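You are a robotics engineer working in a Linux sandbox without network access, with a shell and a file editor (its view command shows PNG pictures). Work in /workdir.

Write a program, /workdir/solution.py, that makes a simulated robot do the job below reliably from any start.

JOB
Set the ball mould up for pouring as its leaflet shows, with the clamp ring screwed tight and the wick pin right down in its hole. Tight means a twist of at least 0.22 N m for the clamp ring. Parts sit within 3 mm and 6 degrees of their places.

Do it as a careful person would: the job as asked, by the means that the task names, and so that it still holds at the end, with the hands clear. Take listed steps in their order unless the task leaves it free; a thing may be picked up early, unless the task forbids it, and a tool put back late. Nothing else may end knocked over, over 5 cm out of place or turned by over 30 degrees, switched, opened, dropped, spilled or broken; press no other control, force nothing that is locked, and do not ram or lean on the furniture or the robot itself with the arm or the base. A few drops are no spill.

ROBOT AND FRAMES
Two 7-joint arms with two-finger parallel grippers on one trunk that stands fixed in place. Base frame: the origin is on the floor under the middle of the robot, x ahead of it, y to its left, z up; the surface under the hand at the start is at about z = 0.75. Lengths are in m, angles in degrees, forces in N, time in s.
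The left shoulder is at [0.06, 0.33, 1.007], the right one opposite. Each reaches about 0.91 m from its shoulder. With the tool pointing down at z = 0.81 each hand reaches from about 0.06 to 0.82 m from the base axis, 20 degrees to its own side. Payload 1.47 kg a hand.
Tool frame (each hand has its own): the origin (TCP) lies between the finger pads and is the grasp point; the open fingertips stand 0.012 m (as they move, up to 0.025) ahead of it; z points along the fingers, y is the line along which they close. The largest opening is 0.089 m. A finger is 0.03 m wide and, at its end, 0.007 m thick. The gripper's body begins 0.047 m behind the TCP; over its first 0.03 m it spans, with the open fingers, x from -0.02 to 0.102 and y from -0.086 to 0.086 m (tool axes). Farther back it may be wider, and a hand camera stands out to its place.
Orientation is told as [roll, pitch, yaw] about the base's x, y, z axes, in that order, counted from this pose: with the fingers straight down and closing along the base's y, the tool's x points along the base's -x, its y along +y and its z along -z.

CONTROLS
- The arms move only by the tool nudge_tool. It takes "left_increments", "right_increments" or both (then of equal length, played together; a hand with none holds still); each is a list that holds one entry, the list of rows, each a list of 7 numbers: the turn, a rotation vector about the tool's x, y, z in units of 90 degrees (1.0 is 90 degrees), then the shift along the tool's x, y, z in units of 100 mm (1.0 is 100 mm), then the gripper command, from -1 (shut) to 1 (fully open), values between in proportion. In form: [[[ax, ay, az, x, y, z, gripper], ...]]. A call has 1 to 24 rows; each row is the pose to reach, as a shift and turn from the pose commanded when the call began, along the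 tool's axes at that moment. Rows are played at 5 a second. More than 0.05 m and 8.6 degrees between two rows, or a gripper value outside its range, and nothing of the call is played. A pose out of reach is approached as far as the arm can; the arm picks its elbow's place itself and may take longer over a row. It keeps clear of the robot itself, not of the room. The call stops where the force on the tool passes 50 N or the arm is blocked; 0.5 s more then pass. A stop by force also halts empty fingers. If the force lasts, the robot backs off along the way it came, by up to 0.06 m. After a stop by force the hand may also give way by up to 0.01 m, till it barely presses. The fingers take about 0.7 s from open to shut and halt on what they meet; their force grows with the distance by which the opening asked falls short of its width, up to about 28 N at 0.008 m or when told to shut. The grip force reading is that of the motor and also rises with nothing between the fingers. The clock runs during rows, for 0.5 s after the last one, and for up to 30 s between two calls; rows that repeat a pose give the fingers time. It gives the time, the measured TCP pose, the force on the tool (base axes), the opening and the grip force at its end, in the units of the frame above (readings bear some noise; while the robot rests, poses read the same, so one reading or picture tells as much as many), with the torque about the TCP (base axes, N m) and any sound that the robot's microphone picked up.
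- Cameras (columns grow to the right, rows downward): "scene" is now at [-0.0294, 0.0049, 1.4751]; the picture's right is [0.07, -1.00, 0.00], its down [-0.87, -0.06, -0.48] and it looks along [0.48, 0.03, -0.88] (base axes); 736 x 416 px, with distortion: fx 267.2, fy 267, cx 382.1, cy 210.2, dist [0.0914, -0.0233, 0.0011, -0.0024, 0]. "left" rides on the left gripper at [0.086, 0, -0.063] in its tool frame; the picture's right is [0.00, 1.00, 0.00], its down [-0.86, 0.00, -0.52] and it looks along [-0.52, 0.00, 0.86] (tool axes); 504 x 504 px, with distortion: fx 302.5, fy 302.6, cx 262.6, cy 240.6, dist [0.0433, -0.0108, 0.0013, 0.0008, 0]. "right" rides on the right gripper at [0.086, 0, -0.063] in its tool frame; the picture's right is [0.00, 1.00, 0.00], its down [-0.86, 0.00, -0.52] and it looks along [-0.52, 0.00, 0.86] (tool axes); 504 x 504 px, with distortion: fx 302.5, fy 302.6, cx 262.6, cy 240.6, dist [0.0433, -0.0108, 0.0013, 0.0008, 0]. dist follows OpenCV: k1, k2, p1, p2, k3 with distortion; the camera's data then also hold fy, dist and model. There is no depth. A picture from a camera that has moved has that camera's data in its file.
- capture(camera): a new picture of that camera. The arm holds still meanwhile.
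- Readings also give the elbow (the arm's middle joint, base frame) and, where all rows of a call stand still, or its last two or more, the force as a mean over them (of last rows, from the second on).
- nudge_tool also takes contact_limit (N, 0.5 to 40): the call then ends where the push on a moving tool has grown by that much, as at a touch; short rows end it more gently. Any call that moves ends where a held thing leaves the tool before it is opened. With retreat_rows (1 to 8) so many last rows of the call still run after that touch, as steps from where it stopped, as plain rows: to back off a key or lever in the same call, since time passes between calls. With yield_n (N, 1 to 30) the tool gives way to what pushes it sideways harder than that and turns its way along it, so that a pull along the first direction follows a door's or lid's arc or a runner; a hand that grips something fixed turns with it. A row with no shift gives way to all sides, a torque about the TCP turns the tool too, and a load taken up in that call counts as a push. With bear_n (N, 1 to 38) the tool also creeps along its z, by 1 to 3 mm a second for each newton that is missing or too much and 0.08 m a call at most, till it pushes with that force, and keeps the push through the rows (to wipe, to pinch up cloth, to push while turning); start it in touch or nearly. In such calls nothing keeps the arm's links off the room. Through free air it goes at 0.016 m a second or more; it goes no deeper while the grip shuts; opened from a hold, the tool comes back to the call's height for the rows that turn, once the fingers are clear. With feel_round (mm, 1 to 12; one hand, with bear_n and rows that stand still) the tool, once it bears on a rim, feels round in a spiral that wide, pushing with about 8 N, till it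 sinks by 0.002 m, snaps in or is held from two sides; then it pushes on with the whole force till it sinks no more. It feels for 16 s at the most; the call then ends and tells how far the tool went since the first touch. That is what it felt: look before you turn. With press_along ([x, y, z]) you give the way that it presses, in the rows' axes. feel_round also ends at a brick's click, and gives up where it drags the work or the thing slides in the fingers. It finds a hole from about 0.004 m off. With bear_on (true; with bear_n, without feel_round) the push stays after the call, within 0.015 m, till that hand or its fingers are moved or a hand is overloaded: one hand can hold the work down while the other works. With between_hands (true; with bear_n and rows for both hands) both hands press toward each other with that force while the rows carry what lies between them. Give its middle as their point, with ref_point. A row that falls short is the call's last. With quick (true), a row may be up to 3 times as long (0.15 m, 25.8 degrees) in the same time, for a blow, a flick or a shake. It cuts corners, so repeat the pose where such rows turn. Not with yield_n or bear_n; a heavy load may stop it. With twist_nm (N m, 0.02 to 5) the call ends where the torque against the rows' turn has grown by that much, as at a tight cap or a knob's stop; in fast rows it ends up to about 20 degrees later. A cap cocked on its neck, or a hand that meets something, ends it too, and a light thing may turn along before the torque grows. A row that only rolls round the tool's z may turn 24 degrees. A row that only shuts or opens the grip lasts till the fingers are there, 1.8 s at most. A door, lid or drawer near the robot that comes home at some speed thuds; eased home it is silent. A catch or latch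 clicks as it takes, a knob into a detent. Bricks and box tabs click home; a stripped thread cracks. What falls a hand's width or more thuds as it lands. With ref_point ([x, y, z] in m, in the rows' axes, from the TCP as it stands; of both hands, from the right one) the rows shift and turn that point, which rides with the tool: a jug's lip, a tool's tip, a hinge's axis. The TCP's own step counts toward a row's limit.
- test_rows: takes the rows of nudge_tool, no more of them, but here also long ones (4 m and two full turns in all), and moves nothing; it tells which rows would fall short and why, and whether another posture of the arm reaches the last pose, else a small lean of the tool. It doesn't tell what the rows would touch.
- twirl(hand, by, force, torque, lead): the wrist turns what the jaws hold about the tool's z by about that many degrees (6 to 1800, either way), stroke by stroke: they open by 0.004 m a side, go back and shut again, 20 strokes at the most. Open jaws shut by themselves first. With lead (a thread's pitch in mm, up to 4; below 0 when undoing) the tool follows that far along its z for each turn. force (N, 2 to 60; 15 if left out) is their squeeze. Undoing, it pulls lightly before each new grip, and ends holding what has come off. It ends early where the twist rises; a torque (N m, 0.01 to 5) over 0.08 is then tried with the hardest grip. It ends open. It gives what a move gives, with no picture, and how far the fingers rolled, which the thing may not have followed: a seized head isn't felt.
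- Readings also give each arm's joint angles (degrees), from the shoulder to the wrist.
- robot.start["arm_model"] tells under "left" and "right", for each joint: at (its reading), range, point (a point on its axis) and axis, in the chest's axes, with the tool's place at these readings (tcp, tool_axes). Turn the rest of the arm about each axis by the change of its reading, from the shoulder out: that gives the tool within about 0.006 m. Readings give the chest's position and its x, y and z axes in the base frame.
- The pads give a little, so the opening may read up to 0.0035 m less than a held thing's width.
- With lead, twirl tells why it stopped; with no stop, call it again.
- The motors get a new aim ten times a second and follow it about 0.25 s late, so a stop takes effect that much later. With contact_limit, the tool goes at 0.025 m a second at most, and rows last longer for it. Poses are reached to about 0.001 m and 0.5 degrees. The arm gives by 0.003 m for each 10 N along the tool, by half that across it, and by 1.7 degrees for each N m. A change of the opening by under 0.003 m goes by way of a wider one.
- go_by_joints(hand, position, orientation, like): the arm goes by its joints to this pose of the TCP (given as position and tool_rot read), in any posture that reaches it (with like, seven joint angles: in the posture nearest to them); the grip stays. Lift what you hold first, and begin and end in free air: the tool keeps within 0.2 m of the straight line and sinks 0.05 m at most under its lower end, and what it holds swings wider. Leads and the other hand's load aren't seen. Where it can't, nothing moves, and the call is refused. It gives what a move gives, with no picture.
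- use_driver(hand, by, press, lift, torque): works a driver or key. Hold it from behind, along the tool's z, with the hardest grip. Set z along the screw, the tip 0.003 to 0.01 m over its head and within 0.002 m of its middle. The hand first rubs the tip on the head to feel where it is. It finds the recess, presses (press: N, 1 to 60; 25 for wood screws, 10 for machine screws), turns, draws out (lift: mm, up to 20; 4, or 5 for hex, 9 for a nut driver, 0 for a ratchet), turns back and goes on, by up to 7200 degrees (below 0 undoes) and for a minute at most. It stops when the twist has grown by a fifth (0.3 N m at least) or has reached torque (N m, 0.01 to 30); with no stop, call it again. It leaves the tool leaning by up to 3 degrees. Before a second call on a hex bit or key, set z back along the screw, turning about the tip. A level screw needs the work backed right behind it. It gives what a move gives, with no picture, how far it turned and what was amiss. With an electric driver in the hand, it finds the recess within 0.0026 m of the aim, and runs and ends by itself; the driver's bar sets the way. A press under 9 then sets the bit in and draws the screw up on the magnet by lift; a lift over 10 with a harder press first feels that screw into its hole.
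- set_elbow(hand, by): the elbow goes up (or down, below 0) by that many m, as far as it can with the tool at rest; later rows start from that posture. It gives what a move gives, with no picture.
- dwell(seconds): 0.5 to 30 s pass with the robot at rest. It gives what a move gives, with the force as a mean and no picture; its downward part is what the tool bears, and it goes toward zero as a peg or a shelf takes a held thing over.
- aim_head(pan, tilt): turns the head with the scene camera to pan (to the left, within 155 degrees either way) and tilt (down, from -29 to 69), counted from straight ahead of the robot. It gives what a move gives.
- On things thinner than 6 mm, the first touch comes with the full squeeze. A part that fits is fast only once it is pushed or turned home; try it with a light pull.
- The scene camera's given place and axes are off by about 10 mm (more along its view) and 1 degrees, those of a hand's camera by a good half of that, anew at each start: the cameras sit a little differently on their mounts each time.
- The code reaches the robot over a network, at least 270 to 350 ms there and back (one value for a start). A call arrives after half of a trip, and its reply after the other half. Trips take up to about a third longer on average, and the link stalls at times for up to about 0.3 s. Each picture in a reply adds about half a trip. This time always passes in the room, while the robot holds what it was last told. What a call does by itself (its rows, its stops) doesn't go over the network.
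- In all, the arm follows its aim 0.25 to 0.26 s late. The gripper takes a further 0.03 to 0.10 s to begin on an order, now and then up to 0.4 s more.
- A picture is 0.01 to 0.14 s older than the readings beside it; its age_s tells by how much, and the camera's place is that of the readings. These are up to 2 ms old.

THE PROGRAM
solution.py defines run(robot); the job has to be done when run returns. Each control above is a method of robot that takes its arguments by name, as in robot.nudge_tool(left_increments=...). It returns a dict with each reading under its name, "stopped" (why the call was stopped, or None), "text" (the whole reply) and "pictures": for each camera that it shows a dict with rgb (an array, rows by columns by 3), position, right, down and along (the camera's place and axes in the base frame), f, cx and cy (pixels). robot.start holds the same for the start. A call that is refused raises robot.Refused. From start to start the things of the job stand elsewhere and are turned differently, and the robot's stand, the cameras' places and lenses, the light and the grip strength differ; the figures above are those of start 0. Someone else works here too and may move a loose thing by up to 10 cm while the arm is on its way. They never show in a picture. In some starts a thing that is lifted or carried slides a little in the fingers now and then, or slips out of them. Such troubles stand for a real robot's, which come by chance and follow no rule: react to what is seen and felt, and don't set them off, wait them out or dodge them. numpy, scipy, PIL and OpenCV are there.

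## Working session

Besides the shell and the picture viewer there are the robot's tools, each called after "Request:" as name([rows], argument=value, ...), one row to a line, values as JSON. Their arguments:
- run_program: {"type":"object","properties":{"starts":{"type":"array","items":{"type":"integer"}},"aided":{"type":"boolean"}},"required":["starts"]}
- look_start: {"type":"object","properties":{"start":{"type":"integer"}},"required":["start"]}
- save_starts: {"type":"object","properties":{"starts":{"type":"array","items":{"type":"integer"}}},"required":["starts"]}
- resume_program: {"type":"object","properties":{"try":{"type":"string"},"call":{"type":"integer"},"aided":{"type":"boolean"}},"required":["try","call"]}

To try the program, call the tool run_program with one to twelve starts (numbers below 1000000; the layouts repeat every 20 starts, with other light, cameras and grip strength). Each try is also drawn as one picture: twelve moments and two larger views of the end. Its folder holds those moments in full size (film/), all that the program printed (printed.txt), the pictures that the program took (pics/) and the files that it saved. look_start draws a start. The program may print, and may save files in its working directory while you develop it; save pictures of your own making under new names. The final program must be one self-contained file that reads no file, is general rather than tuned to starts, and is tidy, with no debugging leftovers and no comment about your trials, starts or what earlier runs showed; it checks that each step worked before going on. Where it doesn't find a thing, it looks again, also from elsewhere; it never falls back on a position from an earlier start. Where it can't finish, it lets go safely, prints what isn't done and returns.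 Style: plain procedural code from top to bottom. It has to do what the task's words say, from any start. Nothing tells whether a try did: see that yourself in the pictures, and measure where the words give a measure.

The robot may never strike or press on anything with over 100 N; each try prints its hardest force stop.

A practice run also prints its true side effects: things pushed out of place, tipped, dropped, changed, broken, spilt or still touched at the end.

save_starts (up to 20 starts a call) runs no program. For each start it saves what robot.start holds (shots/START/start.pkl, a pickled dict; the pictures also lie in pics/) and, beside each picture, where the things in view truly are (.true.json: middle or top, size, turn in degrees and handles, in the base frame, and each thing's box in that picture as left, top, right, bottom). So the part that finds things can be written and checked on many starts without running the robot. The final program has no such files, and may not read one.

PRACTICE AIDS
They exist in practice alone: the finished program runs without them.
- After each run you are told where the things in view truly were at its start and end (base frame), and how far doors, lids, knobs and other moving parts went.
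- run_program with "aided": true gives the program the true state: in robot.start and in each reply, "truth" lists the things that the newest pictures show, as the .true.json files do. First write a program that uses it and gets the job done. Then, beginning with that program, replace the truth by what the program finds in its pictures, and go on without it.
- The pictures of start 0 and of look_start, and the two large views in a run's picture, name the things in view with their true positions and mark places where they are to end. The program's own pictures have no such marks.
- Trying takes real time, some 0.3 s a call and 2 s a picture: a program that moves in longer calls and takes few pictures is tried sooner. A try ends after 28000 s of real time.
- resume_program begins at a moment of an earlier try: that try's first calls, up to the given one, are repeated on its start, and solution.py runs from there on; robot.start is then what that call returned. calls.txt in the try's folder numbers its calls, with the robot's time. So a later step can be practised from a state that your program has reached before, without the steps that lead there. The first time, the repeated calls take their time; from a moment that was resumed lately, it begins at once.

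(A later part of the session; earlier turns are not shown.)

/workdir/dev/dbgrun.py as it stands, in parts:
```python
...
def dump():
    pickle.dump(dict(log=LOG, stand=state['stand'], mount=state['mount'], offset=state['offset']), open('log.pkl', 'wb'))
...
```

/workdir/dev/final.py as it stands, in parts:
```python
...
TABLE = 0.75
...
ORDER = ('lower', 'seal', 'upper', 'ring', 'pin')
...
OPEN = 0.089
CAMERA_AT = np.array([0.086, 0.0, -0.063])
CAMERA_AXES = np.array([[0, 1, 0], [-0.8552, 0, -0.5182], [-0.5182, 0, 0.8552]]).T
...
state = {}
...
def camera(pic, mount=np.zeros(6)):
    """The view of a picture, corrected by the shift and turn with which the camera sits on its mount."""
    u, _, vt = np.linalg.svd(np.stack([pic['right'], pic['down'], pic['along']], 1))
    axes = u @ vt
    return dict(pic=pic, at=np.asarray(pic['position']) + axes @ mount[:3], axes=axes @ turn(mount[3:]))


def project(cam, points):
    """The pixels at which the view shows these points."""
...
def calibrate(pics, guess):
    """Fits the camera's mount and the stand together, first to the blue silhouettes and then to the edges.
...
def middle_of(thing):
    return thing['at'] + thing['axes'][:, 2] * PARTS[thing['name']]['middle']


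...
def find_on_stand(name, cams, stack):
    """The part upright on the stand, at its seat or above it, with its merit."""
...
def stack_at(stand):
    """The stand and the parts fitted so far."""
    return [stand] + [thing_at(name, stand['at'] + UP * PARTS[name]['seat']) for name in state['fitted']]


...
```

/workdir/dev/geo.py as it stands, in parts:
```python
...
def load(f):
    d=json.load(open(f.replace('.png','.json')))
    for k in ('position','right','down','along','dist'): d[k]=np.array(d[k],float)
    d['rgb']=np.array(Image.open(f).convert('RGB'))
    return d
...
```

Request:
run_program(starts=[112,113,114,115])

```text
start 112: the program ran to its end; ended at 788 s after 329 calls; force stops 0; side effects: none; picture: runs/032_start112/film.png
truly, at the start (base frame, m): lower mould half middle [0.446, 0.204, 0.77], turned -84.0 degrees; upper mould half middle [0.407, 0.087, 0.774], turned -35.0 degrees; mould seal middle [0.558, 0.208, 0.77], turned 103.0 degrees; wick pin middle [0.473, -0.067, 0.807], turned 63.0 degrees; clamp ring middle [0.378, -0.048, 0.767], turned 31.0 degrees; wooden star middle [0.46, 0.405, 0.808], turned -90.0 degrees; advent candle middle [0.54, 0.405, 0.808], turned 90.0 degrees; star block middle [0.5, 0.405, 0.765], turned -90.0 degrees; seal rest middle [0.558, 0.208, 0.761], turned 103.0 degrees; pin block middle [0.473, -0.068, 0.767], turned -117.0 degrees; candle cup middle [0.41, 0.542, 0.778], turned 90.0 degrees; candle cup middle [0.41, 0.594, 0.778], turned 90.0 degrees; stepped holder middle [0.57, 0.62, 0.786], turned -90.0 degrees; cup block middle [0.41, 0.62, 0.761], turned -90.0 degrees; candle cup middle [0.41, 0.646, 0.778], turned 90.0 degrees
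truly, at the end (base frame, m): lower mould half middle [0.56, 0.06, 0.793], turned -109.0 degrees; upper mould half middle [0.56, 0.06, 0.832], turned -34.0 degrees; wick pin middle [0.562, 0.059, 0.826], turned 79.0 degrees; clamp ring middle [0.56, 0.06, 0.803], turned 34.0 degrees; candle cup middle [0.41, 0.542, 0.778], turned 90.0 degrees; candle cup middle [0.41, 0.594, 0.778], turned 90.0 degrees; candle cup middle [0.41, 0.646, 0.778], turned 90.0 degrees; cup block middle [0.41, 0.62, 0.761], turned -90.0 degrees; wooden star middle [0.46, 0.405, 0.808], turned -90.0 degrees; candle cup middle [0.41, 0.698, 0.778], turned 90.0 degrees; advent candle middle [0.54, 0.405, 0.808], turned 90.0 degrees; star block middle [0.5, 0.405, 0.765], turned -90.0 degrees; advent candle middle [0.445, 0.835, 0.808], turned 90.0 degrees; stepped holder middle [0.57, 0.62, 0.786], turned -90.0 degrees
The mould is set up.

start 113: the program ran to its end; ended at 904 s after 346 calls; force stops 0; side effects: none; picture: runs/032_start113/film.png
truly, at the start (base frame, m): lower mould half middle [0.499, 0.241, 0.77], turned 80.0 degrees; upper mould half middle [0.447, 0.013, 0.774], turned 78.0 degrees; mould seal middle [0.516, 0.142, 0.77], turned 58.0 degrees; wick pin middle [0.544, -0.161, 0.807], turned 112.0 degrees; clamp ring middle [0.4, -0.108, 0.767], turned -31.0 degrees; wooden star middle [0.46, 0.355, 0.808], turned -90.0 degrees; seal rest middle [0.516, 0.142, 0.761], turned 58.0 degrees; advent candle middle [0.54, 0.355, 0.808], turned 90.0 degrees; pin block middle [0.545, -0.161, 0.767], turned -68.0 degrees; star block middle [0.5, 0.355, 0.765], turned -90.0 degrees; candle cup middle [0.41, 0.492, 0.778], turned 90.0 degrees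; ball mould leaflet middle [0.775, 0.107, 0.883], turned -104.0 degrees; candle cup middle [0.41, 0.544, 0.778], turned 90.0 degrees
truly, at the end (base frame, m): upper mould half middle [0.56, 0.01, 0.832], turned 81.0 degrees; wick pin middle [0.561, 0.009, 0.826], turned 126.0 degrees; clamp ring middle [0.56, 0.01, 0.803], turned -39.0 degrees; candle cup middle [0.41, 0.544, 0.778], turned 90.0 degrees; candle cup middle [0.41, 0.596, 0.778], turned 90.0 degrees; candle cup middle [0.41, 0.492, 0.778], turned 90.0 degrees; candle cup middle [0.41, 0.648, 0.778], turned 90.0 degrees; cup block middle [0.41, 0.57, 0.761], turned -90.0 degrees; wooden star middle [0.46, 0.355, 0.808], turned -90.0 degrees; advent candle middle [0.445, 0.785, 0.808], turned 90.0 degrees; stepped holder middle [0.57, 0.57, 0.786], turned -90.0 degrees; advent candle middle [0.5, 0.785, 0.808], turned 90.0 degrees; advent candle middle [0.54, 0.355, 0.808], turned 90.0 degrees; star block middle [0.5, 0.355, 0.765], turned -90.0 degrees
The mould is set up.

start 114: the program ran to its end; ended at 725 s after 291 calls; force stops 0; side effects: none; picture: runs/032_start114/film.png
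truly, at the start (base frame, m): lower mould half middle [0.589, 0.121, 0.77], turned -118.0 degrees; upper mould half middle [0.434, -0.154, 0.774], turned 125.0 degrees; mould seal middle [0.439, 0.093, 0.77], turned 60.0 degrees; wick pin middle [0.522, -0.152, 0.807], turned 78.0 degrees; clamp ring middle [0.453, -0.252, 0.767], turned -93.0 degrees; pin block middle [0.523, -0.153, 0.767], turned -102.0 degrees; seal rest middle [0.439, 0.093, 0.761], turned 60.0 degrees; wooden star middle [0.41, 0.305, 0.808], turned -90.0 degrees; advent candle middle [0.49, 0.305, 0.808], turned 90.0 degrees; star block middle [0.45, 0.305, 0.765], turned -90.0 degrees; ball mould leaflet middle [0.785, -0.022, 0.883], turned -103.0 degrees; candle cup middle [0.36, 0.442, 0.778], turned 90.0 degrees
truly, at the end (base frame, m): lower mould half middle [0.51, -0.04, 0.793], turned -153.0 degrees; upper mould half middle [0.51, -0.04, 0.832], turned 129.0 degrees; mould seal middle [0.51, -0.04, 0.805], turned 39.0 degrees; wick pin middle [0.511, -0.039, 0.826], turned 107.0 degrees; clamp ring middle [0.51, -0.04, 0.803], turned -106.0 degrees; candle cup middle [0.36, 0.546, 0.778], turned 90.0 degrees; candle cup middle [0.36, 0.598, 0.778], turned 90.0 degrees; candle cup middle [0.36, 0.494, 0.778], turned 90.0 degrees; cup block middle [0.36, 0.52, 0.761], turned -90.0 degrees; candle cup middle [0.36, 0.442, 0.778], turned 90.0 degrees; advent candle middle [0.395, 0.735, 0.808], turned 90.0 degrees; advent candle middle [0.45, 0.735, 0.808], turned 90.0 degrees; wooden star middle [0.41, 0.305, 0.808], turned -90.0 degrees; stepped holder middle [0.52, 0.52, 0.786], turned -90.0 degrees; candle block middle [0.45, 0.735, 0.765], turned -90.0 degrees; advent candle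 middle [0.505, 0.735, 0.808], turned 90.0 degrees
The mould is set up.

start 115: the program ran to its end; ended at 610 s after 242 calls; force stops 0; side effects: none; picture: runs/032_start115/film.png
truly, at the start (base frame, m): lower mould half middle [0.326, 0.185, 0.77], turned -44.0 degrees; upper mould half middle [0.342, 0.022, 0.774], turned -147.0 degrees; mould seal middle [0.454, 0.258, 0.77], turned 71.0 degrees; wick pin middle [0.428, -0.056, 0.807], turned 79.0 degrees; clamp ring middle [0.314, -0.072, 0.767], turned -33.0 degrees; wooden star middle [0.36, 0.405, 0.808], turned -90.0 degrees; advent candle middle [0.44, 0.405, 0.808], turned 90.0 degrees; seal rest middle [0.454, 0.258, 0.761], turned 71.0 degrees; star block middle [0.4, 0.405, 0.765], turned -90.0 degrees; pin block middle [0.429, -0.057, 0.767], turned -101.0 degrees; ball mould leaflet middle [0.704, 0.132, 0.883], turned -74.0 degrees; candle cup middle [0.31, 0.542, 0.778], turned 90.0 degrees; candle cup middle [0.31, 0.594, 0.778], turned 90.0 degrees; stepped holder middle [0.47, 0.62, 0.786], turned -90.0 degrees
truly, at the end (base frame, m): lower mould half middle [0.46, 0.06, 0.793], turned -91.0 degrees; upper mould half middle [0.46, 0.06, 0.832], turned -132.0 degrees; wick pin middle [0.462, 0.06, 0.826], turned 100.0 degrees; clamp ring middle [0.46, 0.06, 0.803], turned -19.0 degrees; candle cup middle [0.31, 0.542, 0.778], turned 90.0 degrees; candle cup middle [0.31, 0.594, 0.778], turned 90.0 degrees; candle cup middle [0.31, 0.646, 0.778], turned 90.0 degrees; wooden star middle [0.36, 0.405, 0.808], turned -90.0 degrees; cup block middle [0.31, 0.62, 0.761], turned -90.0 degrees; candle cup middle [0.31, 0.698, 0.778], turned 90.0 degrees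; advent candle middle [0.44, 0.405, 0.808], turned 90.0 degrees; stepped holder middle [0.47, 0.62, 0.786], turned -90.0 degrees; star block middle [0.4, 0.405, 0.765], turned -90.0 degrees; advent candle middle [0.345, 0.835, 0.808], turned 90.0 degrees; advent candle middle [0.4, 0.835, 0.808], turned 90.0 degrees; advent candle middle [0.455, 0.835, 0.808], turned 90.0 degrees
The mould is set up.
```

Request:
run_program(starts=[116,117,118,119])

```text
start 116: the program ran to its end; ended at 551 s after 228 calls; force stops 0; side effects: none; picture: runs/033_start116/film.png
truly, at the start (base frame, m): lower mould half middle [0.389, 0.134, 0.77], turned 57.0 degrees; upper mould half middle [0.648, 0.316, 0.774], turned -52.0 degrees; mould seal middle [0.534, 0.283, 0.77], turned 95.0 degrees; wick pin middle [0.603, -0.003, 0.807], turned 125.0 degrees; clamp ring middle [0.493, -0.046, 0.767], turned -93.0 degrees; wooden star middle [0.46, 0.455, 0.808], turned -90.0 degrees; pin block middle [0.604, -0.003, 0.767], turned -55.0 degrees; seal rest middle [0.534, 0.283, 0.761], turned 95.0 degrees; advent candle middle [0.54, 0.455, 0.808], turned 90.0 degrees; star block middle [0.5, 0.455, 0.765], turned -90.0 degrees
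truly, at the end (base frame, m): upper mould half middle [0.56, 0.11, 0.832], turned -75.0 degrees; wick pin middle [0.562, 0.11, 0.826], turned 135.0 degrees; clamp ring middle [0.56, 0.11, 0.803], turned -95.0 degrees; candle cup middle [0.41, 0.592, 0.778], turned 90.0 degrees; wooden star middle [0.46, 0.455, 0.808], turned -90.0 degrees; candle cup middle [0.41, 0.644, 0.778], turned 90.0 degrees; candle cup middle [0.41, 0.696, 0.778], turned 90.0 degrees; cup block middle [0.41, 0.67, 0.761], turned -90.0 degrees; candle cup middle [0.41, 0.748, 0.778], turned 90.0 degrees; advent candle middle [0.54, 0.455, 0.808], turned 90.0 degrees; star block middle [0.5, 0.455, 0.765], turned -90.0 degrees; stepped holder middle [0.57, 0.67, 0.786], turned -90.0 degrees
The mould is set up.

start 117: the program ran to its end; ended at 582 s after 233 calls; force stops 0; side effects: none; picture: runs/033_start117/film.png
truly, at the start (base frame, m): lower mould half middle [0.455, 0.082, 0.77], turned -78.0 degrees; upper mould half middle [0.384, -0.083, 0.774], turned 141.0 degrees; mould seal middle [0.57, 0.096, 0.77], turned 99.0 degrees; wick pin middle [0.537, -0.148, 0.807], turned 83.0 degrees; clamp ring middle [0.383, -0.185, 0.767], turned 124.0 degrees; pin block middle [0.538, -0.149, 0.767], turned -97.0 degrees; wooden star middle [0.46, 0.305, 0.808], turned -90.0 degrees; advent candle middle [0.54, 0.305, 0.808], turned 90.0 degrees; seal rest middle [0.57, 0.096, 0.761], turned 99.0 degrees; star block middle [0.5, 0.305, 0.765], turned -90.0 degrees; ball mould leaflet middle [0.763, -0.051, 0.883], turned -96.0 degrees; candle cup middle [0.41, 0.442, 0.778], turned 90.0 degrees; dish ring middle [0.71, -0.57, 0.768], turned -70.0 degrees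; ring rest middle [0.71, -0.57, 0.757], turned -90.0 degrees; candle cup middle [0.41, 0.494, 0.778], turned 90.0 degrees
truly, at the end (base frame, m): lower mould half middle [0.56, -0.039, 0.793], turned -140.0 degrees; upper mould half middle [0.56, -0.04, 0.832], turned 131.0 degrees; mould seal middle [0.56, -0.039, 0.805], turned 48.0 degrees; wick pin middle [0.562, -0.038, 0.826], turned 91.0 degrees; clamp ring middle [0.56, -0.04, 0.803], turned 97.0 degrees; candle cup middle [0.41, 0.546, 0.778], turned 90.0 degrees; candle cup middle [0.41, 0.598, 0.778], turned 90.0 degrees; candle cup middle [0.41, 0.494, 0.778], turned 90.0 degrees; cup block middle [0.41, 0.52, 0.761], turned -90.0 degrees; candle cup middle [0.41, 0.442, 0.778], turned 90.0 degrees; advent candle middle [0.445, 0.735, 0.808], turned 90.0 degrees; advent candle middle [0.5, 0.735, 0.808], turned 90.0 degrees; wooden star middle [0.46, 0.305, 0.808], turned -90.0 degrees; candle block middle [0.5, 0.735, 0.765], turned -90.0 degrees; stepped holder middle [0.57, 0.52, 0.786], turned -90.0 degrees; advent candle middle [0.555, 0.735, 0.808], turned 90.0 degrees
The mould is set up.

start 118: the program ran to its end; ended at 545 s after 222 calls; force stops 0; side effects: none; picture: runs/033_start118/film.png
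truly, at the start (base frame, m): lower mould half middle [0.346, 0.094, 0.77], turned -135.0 degrees; upper mould half middle [0.387, 0.201, 0.774], turned 139.0 degrees; mould seal middle [0.396, -0.001, 0.77], turned 118.0 degrees; wick pin middle [0.424, -0.1, 0.807], turned 119.0 degrees; clamp ring middle [0.412, -0.236, 0.767], turned 61.0 degrees; wooden star middle [0.41, 0.305, 0.808], turned -90.0 degrees; advent candle middle [0.49, 0.305, 0.808], turned 90.0 degrees; star block middle [0.45, 0.305, 0.765], turned -90.0 degrees; pin block middle [0.425, -0.1, 0.767], turned -61.0 degrees; seal rest middle [0.396, -0.001, 0.761], turned 118.0 degrees; candle cup middle [0.36, 0.442, 0.778], turned 90.0 degrees; ball mould leaflet middle [0.759, 0.03, 0.883], turned -85.0 degrees; candle cup middle [0.36, 0.494, 0.778], turned 90.0 degrees; stepped holder middle [0.52, 0.52, 0.786], turned -90.0 degrees; cup block middle [0.36, 0.52, 0.761], turned -90.0 degrees
truly, at the end (base frame, m): lower mould half middle [0.51, -0.04, 0.793], turned 98.0 degrees; upper mould half middle [0.51, -0.04, 0.832], turned 111.0 degrees; mould seal middle [0.51, -0.04, 0.805], turned 72.0 degrees; wick pin middle [0.511, -0.04, 0.826], turned 116.0 degrees; clamp ring middle [0.51, -0.04, 0.803], turned 12.0 degrees; candle cup middle [0.36, 0.546, 0.778], turned 90.0 degrees; candle cup middle [0.36, 0.598, 0.778], turned 90.0 degrees; candle cup middle [0.36, 0.494, 0.778], turned 90.0 degrees; cup block middle [0.36, 0.52, 0.761], turned -90.0 degrees; candle cup middle [0.36, 0.442, 0.778], turned 90.0 degrees; advent candle middle [0.395, 0.735, 0.808], turned 90.0 degrees; advent candle middle [0.45, 0.735, 0.808], turned 90.0 degrees; wooden star middle [0.41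, 0.305, 0.808], turned -90.0 degrees; stepped holder middle [0.52, 0.52, 0.786], turned -90.0 degrees; candle block middle [0.45, 0.735, 0.765], turned -90.0 degrees; advent candle middle [0.505, 0.735, 0.808], turned 90.0 degrees
The mould is set up.

start 119: the program ran to its end; ended at 551 s after 220 calls; force stops 0; side effects: none; picture: runs/033_start119/film.png
truly, at the start (base frame, m): lower mould half middle [0.713, 0.18, 0.77], turned -47.0 degrees; upper mould half middle [0.43, 0.073, 0.774], turned -145.0 degrees; mould seal middle [0.595, 0.271, 0.77], turned 107.0 degrees; wick pin middle [0.599, 0.0, 0.807], turned 51.0 degrees; clamp ring middle [0.414, -0.089, 0.767], turned 89.0 degrees; wooden star middle [0.51, 0.455, 0.808], turned -90.0 degrees; seal rest middle [0.595, 0.271, 0.761], turned 107.0 degrees; advent candle middle [0.59, 0.455, 0.808], turned 90.0 degrees; star block middle [0.55, 0.455, 0.765], turned -90.0 degrees; pin block middle [0.599, -0.001, 0.767], turned -129.0 degrees; candle cup middle [0.46, 0.592, 0.778], turned 90.0 degrees
truly, at the end (base frame, m): lower mould half middle [0.61, 0.11, 0.793], turned -70.0 degrees; upper mould half middle [0.61, 0.11, 0.832], turned -127.0 degrees; wick pin middle [0.611, 0.109, 0.826], turned 64.0 degrees; clamp ring middle [0.61, 0.11, 0.803], turned 84.0 degrees; candle cup middle [0.46, 0.592, 0.778], turned 90.0 degrees; candle cup middle [0.46, 0.644, 0.778], turned 90.0 degrees; wooden star middle [0.51, 0.455, 0.808], turned -90.0 degrees; candle cup middle [0.46, 0.696, 0.778], turned 90.0 degrees; cup block middle [0.46, 0.67, 0.761], turned -90.0 degrees; candle cup middle [0.46, 0.748, 0.778], turned 90.0 degrees; star block middle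 [0.55, 0.455, 0.765], turned -90.0 degrees; advent candle middle [0.59, 0.455, 0.808], turned 90.0 degrees
The mould is set up.
```

```bash
cd /workdir/dev; cat > pn.py <<'E'
import glob,pickle,sys,numpy as np
exec(open('final.py').read())
np.set_printoptions(suppress=True,precision=1)
out=[]
for f in sorted(glob.glob('../runs/02[3-9]*/log.pkl')):
    D=pickle.load(open(f,'rb')); S=D['state']; L=D['log'][-1]
    if not L['things'] or L['things'][0]['name']!='pin': continue
    t=L['things'][0]; st=S['stand'][L['hand']]['at']
    tr=[x for x in L['truth'] if x['name']=='wick pin'][0]
    true_st=np.round(st[:2]*100)*10 if abs(st[0]-.651)>.003 and abs(st[0]-.58)>.003 else (np.array([650.5,0.]) if st[0]>.6 else np.array([579.8,-70.7]))
    h=(middle_of(t)-st)[:2]*1e3; h2=(middle_of(t)-S['middle'])[:2]*1e3
    m=np.array(tr['centre'][:2])*1e3-true_st
    print(f.split('/')[2],L['hand'][0],'head',h,'%.1f %.1f'%(np.linalg.norm(h),np.linalg.norm(h2)),'true mid',m,'%.1f'%np.linalg.norm(m),tr['tilt'],'stand err',st[:2]*1e3-true_st)
    out.append((*h,*m))
o=np.array(out); k=(o[:,:2]*o[:,2:]).sum()/(o[:,:2]**2).sum(); print('ratio',k,'resid',(o[:,2:]-k*o[:,:2]).std(0)*10)
E
python3 pn.py
```

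```text
023_start28 l head [-2.1 -0.3] 2.2 1.8 true mid [-1.  0.] 1.0 1 stand err [0.4 0.8]
023_start29 l head [-0.1 -1.3] 1.3 2.0 true mid [0. 0.] 0.0 1 stand err [-0.7  0.4]
023_start31 l head [ 3.2 -0.8] 3.3 4.7 true mid [2. 0.] 2.0 2 stand err [0.9 0.7]
023_start32 l head [ 0.5 -1.2] 1.3 2.6 true mid [0. 0.] 0.0 1 stand err [ 0.  -0.5]
023_start33 r head [0.7 3.7] 3.8 3.8 true mid [0. 2.] 2.0 3 stand err [0.6 0.6]
023_start46 r head [-0.1  1.9] 1.9 1.9 true mid [0.5 1. ] 1.1 1 stand err [-0.  -0.1]
024_start22 l head [-0.2 -0.9] 1.0 2.0 true mid [0. 0.] 0.0 1 stand err [ 1.2 -0.3]
025_start1 r head [3.6 1.8] 4.0 4.0 true mid [2. 1.] 2.2 3 stand err [-0.5  0. ]
025_start10 r head [0.3 3.1] 3.1 3.1 true mid [0.2 1.7] 1.7 2 stand err [0.3 0.7]
025_start4 r head [-0.8  0.5] 0.9 0.9 true mid [0. 0.] 0.0 1 stand err [0.4 0.7]
026_start24 l head [ 3.  -2.5] 3.9 2.3 true mid [ 1. -1.] 1.4 3 stand err [-0.5  0.6]
026_start4 l head [ 0.5 -2.3] 2.3 3.5 true mid [ 0. -1.] 1.0 2 stand err [ 0.  -0.6]
026_start6 r head [-0.3  2.6] 2.6 2.6 true mid [0.5 1. ] 1.1 2 stand err [-0.3 -0.4]
026_start9 l head [ 3.  -1.1] 3.2 4.7 true mid [ 1. -1.] 1.4 2 stand err [ 1.1 -0.1]
027_start34 r head [1.7 2.9] 3.4 3.4 true mid [1. 2.] 2.2 3 stand err [ 0.2 -0.7]
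027_start35 l head [ 3.8 -0.5] 3.8 1.8 true mid [2. 0.] 2.0 2 stand err [-1.2  0.3]
027_start36 l head [ 3.8 -1.7] 4.1 5.4 true mid [ 2. -1.] 2.2 3 stand err [ 0.8 -0.3]
027_start37 r head [3.5 1.8] 4.0 4.0 true mid [2. 1.] 2.2 3 stand err [0.4 1.1]
027_start38 r head [ 3.4 -0.3] 3.4 3.4 true mid [2. 0.] 2.0 2 stand err [-0.3  0.7]
027_start39 l head [ 3.4 -0. ] 3.4 2.1 true mid [2. 0.] 2.0 3 stand err [-0.6 -0.3]
028_start40 l head [ 2.7 -2.4] 3.6 4.5 true mid [ 2. -1.] 2.2 3 stand err [ 0.2 -0.8]
028_start41 r head [-0.9  0.5] 1.1 1.1 true mid [-1.  1.] 1.4 0 stand err [0.1 1.2]
028_start42 l head [-1.  -3.9] 4.0 4.0 true mid [ 0. -2.] 2.0 3 stand err [-0.5  0.2]
028_start43 r head [4.1 0.4] 4.2 4.2 true mid [2. 0.] 2.0 3 stand err [-0.7  0.4]
028_start45 r head [1.9 2.6] 3.2 3.2 true mid [1. 1.] 1.4 2 stand err [0.1 0.7]
028_start47 r head [3.1 1.3] 3.3 3.3 true mid [2. 1.] 2.2 2 stand err [-0.5 -0.5]
029_start48 l head [ 3.7 -0.1] 3.7 5.0 true mid [2. 0.] 2.0 3 stand err [0.9 0.6]
029_start49 l head [1.8 0.8] 1.9 2.5 true mid [1. 1.] 1.4 2 stand err [-0.2  0.6]
029_start50 r head [3.3 1.1] 3.5 3.5 true mid [1.2 0.7] 1.4 3 stand err [0.3 0.3]
029_start51 l head [-0.4  0.4] 0.5 1.3 true mid [0. 0.] 0.0 1 stand err [0.7 0.3]
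029_start53 r head [2.8 0.8] 2.9 2.9 true mid [1. 1.] 1.4 2 stand err [0.6 0.8]
029_start55 l head [ 2.7 -2.8] 3.9 5.2 true mid [ 1. -1.] 1.4 3 stand err [ 0.7 -0.9]
ratio 0.5035492356333732 resid [3.4 3.1]
```

```bash
cd /workdir/dev; cat > pn2.py <<'E'
import glob,json,sys,numpy as np
from PIL import Image
exec(open('final.py').read())
np.set_printoptions(suppress=True,precision=1)
def load(f):
    p=json.load(open(f)); p['rgb']=np.array(Image.open(f[:-5]+'.png').convert('RGB'))
    n=camera(p); ax=n['axes']@CAMERA_AXES.T; p['tool']=(n['at']-ax@CAMERA_AT,ax,OPEN); return p
ST={0:(.46,.01),1:(.56,-.04),2:(.46,.01),3:(.46,.11),4:(.46,.11),5:(.56,-.04),6:(.6505,0),7:(.51,-.04),8:(.56,.11),9:(.46,.01),10:(.58,-.0707),11:(.46,.01),12:(.56,.06),13:(.56,.01),14:(.51,-.04),15:(.46,.06),16:(.56,.11),17:(.56,-.04),18:(.51,-.04),19:(.61,.11)}
for d in sorted(glob.glob(sys.argv[1])):
    n=int(d.split('start')[-1]); F=[f for f in sorted(glob.glob(d+'/pics/*.json')) if '000_' not in f and 'scene' not in f]
    hand='left' if 'left' in F[-1] else 'right'
    H=[f for f in F if hand in f.split('/')[-1]]
    mount,stand,sup=calibrate([load(f) for f in H[2:7]],np.array([*ST[n%20],TABLE]))
    state['fitted']=list(ORDER[:4])
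    t,m=find_on_stand('pin',[camera(load(f),mount) for f in F[-3:]],stack_at(stand))
    h=(middle_of(t)-stand['at'])[:2]*1e3
    print(n,hand,'cal %.2f'%sup,'head',h,'%.1f -> middle %.1f'%(np.linalg.norm(h),np.linalg.norm(h)/2),'tip z %.1f'%((t['at'][2]-TABLE)*1e3),'merit %.2f'%m)
E
python3 pn2.py '../runs/03[0-3]_*'
```

```text
100 left cal 0.82 head [ 2.5 -2.2] 3.3 -> middle 1.6 tip z 27.2 merit 0.72
101 right cal 0.79 head [-1.3 -0.2] 1.3 -> middle 0.7 tip z 27.7 merit 0.84
102 left cal 0.83 head [ 3.1 -2.3] 3.8 -> middle 1.9 tip z 27.1 merit 0.85
103 right cal 0.74 head [2.6 1.8] 3.2 -> middle 1.6 tip z 27.3 merit 0.80
104 left cal 0.78 head [ 3.2 -0.7] 3.3 -> middle 1.6 tip z 27.2 merit 0.90
105 right cal 0.79 head [2.2 3.4] 4.0 -> middle 2.0 tip z 27.5 merit 0.84
106 right cal 0.77 head [ 1.6 -3. ] 3.4 -> middle 1.7 tip z 27.0 merit 0.82
107 right cal 0.75 head [3.6 0.7] 3.7 -> middle 1.8 tip z 27.3 merit 0.85
108 left cal 0.75 head [ 3. -1.] 3.1 -> middle 1.6 tip z 27.2 merit 0.82
109 left cal 0.80 head [ 3.5 -1.7] 3.9 -> middle 1.9 tip z 27.0 merit 0.83
110 right cal 0.77 head [1.1 3.6] 3.8 -> middle 1.9 tip z 27.9 merit 0.91
111 right cal 0.75 head [-1.  -1.1] 1.5 -> middle 0.8 tip z 27.9 merit 0.80
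112 left cal 0.77 head [ 3.7 -1.6] 4.1 -> middle 2.0 tip z 26.8 merit 0.90
113 right cal 0.79 head [ 2.1 -3.6] 4.2 -> middle 2.1 tip z 27.8 merit 0.90
114 right cal 0.81 head [2.7 1.7] 3.2 -> middle 1.6 tip z 27.4 merit 0.84
115 left cal 0.82 head [3.9 0.1] 3.9 -> middle 1.9 tip z 27.4 merit 0.88
116 left cal 0.72 head [ 3.5 -0.2] 3.5 -> middle 1.8 tip z 26.9 merit 0.88
117 right cal 0.79 head [3.6 2.6] 4.5 -> middle 2.2 tip z 27.6 merit 0.80
118 right cal 0.76 head [2.3 0.5] 2.4 -> middle 1.2 tip z 27.8 merit 0.85
119 left cal 0.79 head [ 2.6 -2.2] 3.4 -> middle 1.7 tip z 27.2 merit 0.89
```

```bash
cd /workdir/dev; cat > tl.py <<'E'
import glob,json,sys,numpy as np,pickle
from PIL import Image,ImageDraw
exec(open('final.py').read())
ST={0:(.46,.01),1:(.56,-.04),2:(.46,.01),3:(.46,.11),4:(.46,.11),5:(.56,-.04),6:(.6505,0),7:(.51,-.04),8:(.56,.11),9:(.46,.01),10:(.58,-.0707),11:(.46,.01),12:(.56,.06),13:(.56,.01),14:(.51,-.04),15:(.46,.06),16:(.56,.11),17:(.56,-.04),18:(.51,-.04),19:(.61,.11)}
G={}
for d in sorted(glob.glob('../runs/03[0-3]_*')):
    n=int(d.split('start')[-1]); F=[f for f in sorted(glob.glob(d+'/pics/*.json')) if '000_' not in f and 'scene' not in f][14:]
    ev=[]
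    for f in F:
        p=json.load(open(f)); c=camera(p); ax=c['axes']@CAMERA_AXES.T; at=c['at']-ax@CAMERA_AT
        aim=at-ax[:,0]*0.02; off=np.linalg.norm(at[:2]-ST[n%20])
        if c['at'][2]>1.02 and abs(ax[2,2]+0.978)<0.006: k='s'
        elif abs(at[2]-0.925)<0.006 and ax[2,2]<-0.995 and (off>0.012): k='E' if np.linalg.norm(aim[:2]-ST[n%20])<0.012 else 'x'
        else: k='H' if off<0.012 else 'p'
        if ev and ev[-1][0]==k and not (k in 'Ex' and len(ev[-1][1])==3): ev[-1][1].append(f)
        else: ev.append((k,[f]))
    G[n]=ev
    print(n,' '.join(k+(str(len(v)) if len(v)!=(3 if k!='H' else 1) else '') for k,v in ev))
pickle.dump(G,open('tl.pkl','wb'))
E
python3 tl.py
```

```text
100 p x p x p2 x p H2 E p H E p x s x E p H E p H E E p6 H E
101 p H E p H E p H E p H2 E E p6 H E
102 p H E p H E p H E p H2 E E p6 H E
103 p2 x s x p x p x p H E p H E p H E p H2 E E p6 H E
104 p x p x p E s x p x p x p H E p H E p H E p H E E p6 H E
105 p x s x p x p H E p H E p H E p2 x s x p H E E p6 H E
106 p H E p H E p H E p H E E p s H E
107 p H E p H E p H E p H E E p6 H p H p H p H E
108 p H E p H E p H E p H E E p6 H p H p H E
109 p2 x s x p H E p H E p H E p H2 E E p6 H E
110 p H E p H2 x E p H E p H E p H3 E E p6 H E
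111 p H E p H E p H E p H2 x E p2 H x E p H E p H E E p6 H E
112 p H E p H4 E p1 H2 x E p x p H2 E p H E p H E E p6 H E
113 p2 x s x p H E p H3 x E p H E p x E p H E p H2 E E p6 H E
114 p H E p H E p2 x s x p H E p H E E p x p6 H p H p H E
115 p x s x p H E p H E p H E p H E E p6 H E
116 p H E p H E p H E p H E E p6 H E
117 p H E p H E p H E p2 x p H E E p6 H E
118 p H E p H E p H E p H2 E E p6 H E
119 p H2 E p H E p H E p H E E p6 H E
```

```bash
cd /workdir/dev; cat > tl2.py <<'E'
exec(open('tl.py').read().split('G={}')[0])
G=pickle.load(open('tl.pkl','rb'))
def crop(f,pt,half,size):
    p=json.load(open(f)); u,v=project(camera(p),np.array(pt)); im=Image.open(f[:-5]+'.png').convert('RGB')
    return im.crop((int(u-half),int(v-half),int(u+half),int(v+half))).resize((size,size),Image.LANCZOS)
M=Image.new('RGB',(1200,600))
for i,(n,ev) in enumerate(G.items()):
    ks=[k for k,_ in ev]; j=max(a for a in range(len(ks)-1) if ks[a]=='E' and ks[a+1]=='E')
    j=max(a for a in range(j) if ks[a]=='E')
    for r,(e,z) in enumerate(((ev[j][1][1],0.805),(ev[-1][1][1],0.825))):
        im=crop(e,[*ST[n%20],z],75,120); ImageDraw.Draw(im).text((2,2),str(n),fill='yellow'); M.paste(im,(i%10*120,(i//10*2+r)*120))
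M.crop((0,0,1200,480)).save('../v/a.png')
rows=[n for n,ev in G.items() if any(k=='x' for k,_ in ev)]
M=Image.new('RGB',(1320,110*len(rows)))
for r,n in enumerate(rows):
    ev=G[n]; c=0
    for a,(k,v) in enumerate(ev):
        if k=='x' and ev[a-1][0]!='s' or k=='E' and ev[a-1][0]=='p' or k=='x':
            for kk,f in ([(ev[a-1][0],ev[a-1][1][-1])] if ev[a-1][0]!='s' else [])+[(k,v[0])]:
                im=Image.open(f[:-5]+'.png').convert('RGB').crop((92,60,432,400)).resize((110,110),Image.LANCZOS)
                ImageDraw.Draw(im).text((2,2),'%d %s %s'%(n,kk,f.split('/')[-1][:3]),fill='yellow')
                if c<12: M.paste(im,(c*110,r*110))
                c+=1
M.save('../v/b.png'); print(rows)
E
python3 tl2.py
```

```text
[100, 103, 104, 105, 109, 110, 111, 112, 113, 114, 115, 117]
```

View /workdir/v/a.png

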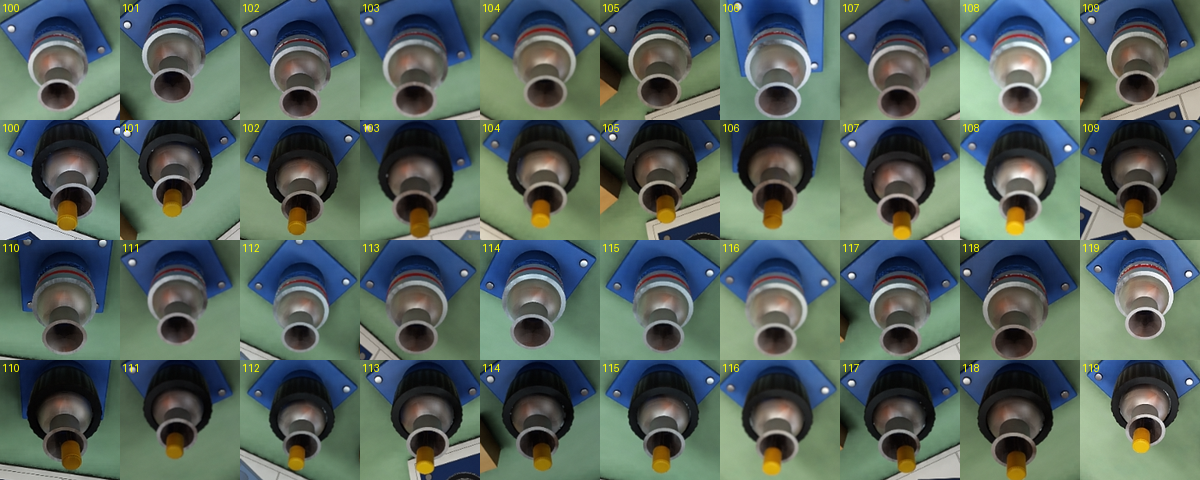

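View /workdir/v/b.png

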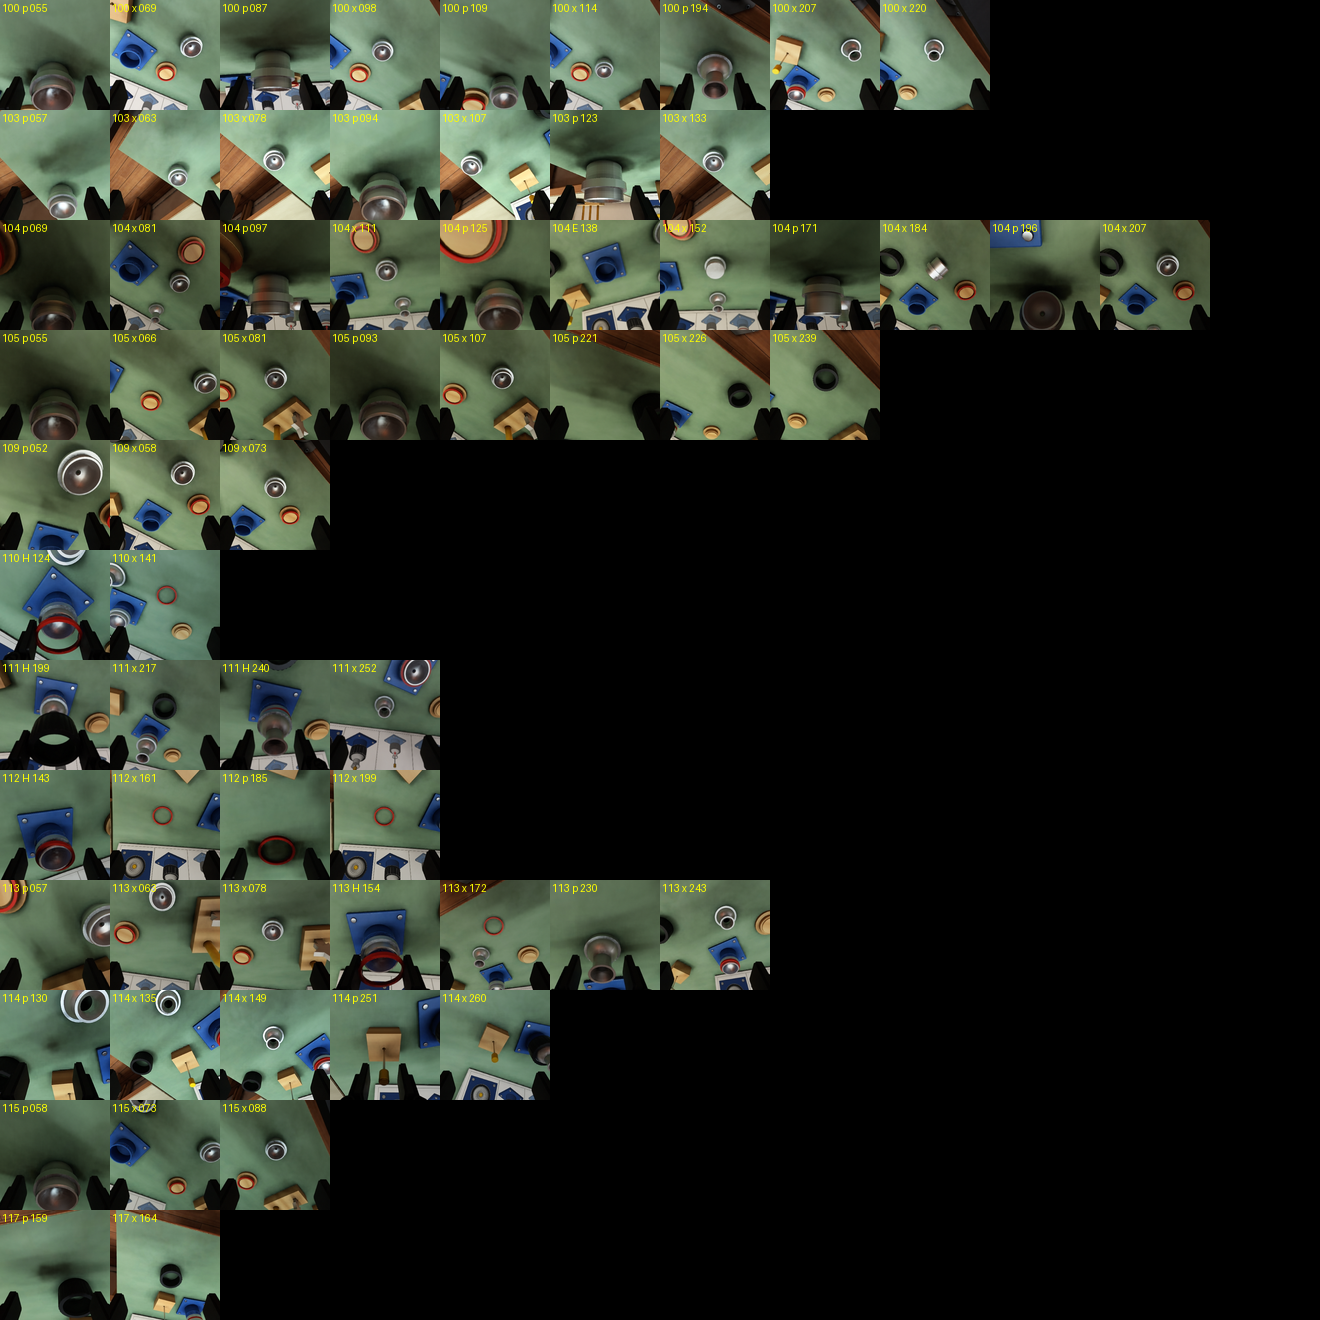

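```bash
cd /workdir && md5sum solution.py dev/final.py && python3 -c "import ast;ast.parse(open('solution.py').read());print('parses')" && wc -l solution.py && grep -nE "open\(|truth|pickle|imwrite|\.save\(|np\.load" solution.py; ls runs | tail -5
```

```text
4b3520fadcfef996189e2880e3f0d27a  solution.py
4b3520fadcfef996189e2880e3f0d27a  dev/final.py
parses
1659 solution.py
032_start115
033_start116
033_start117
033_start118
033_start119
```

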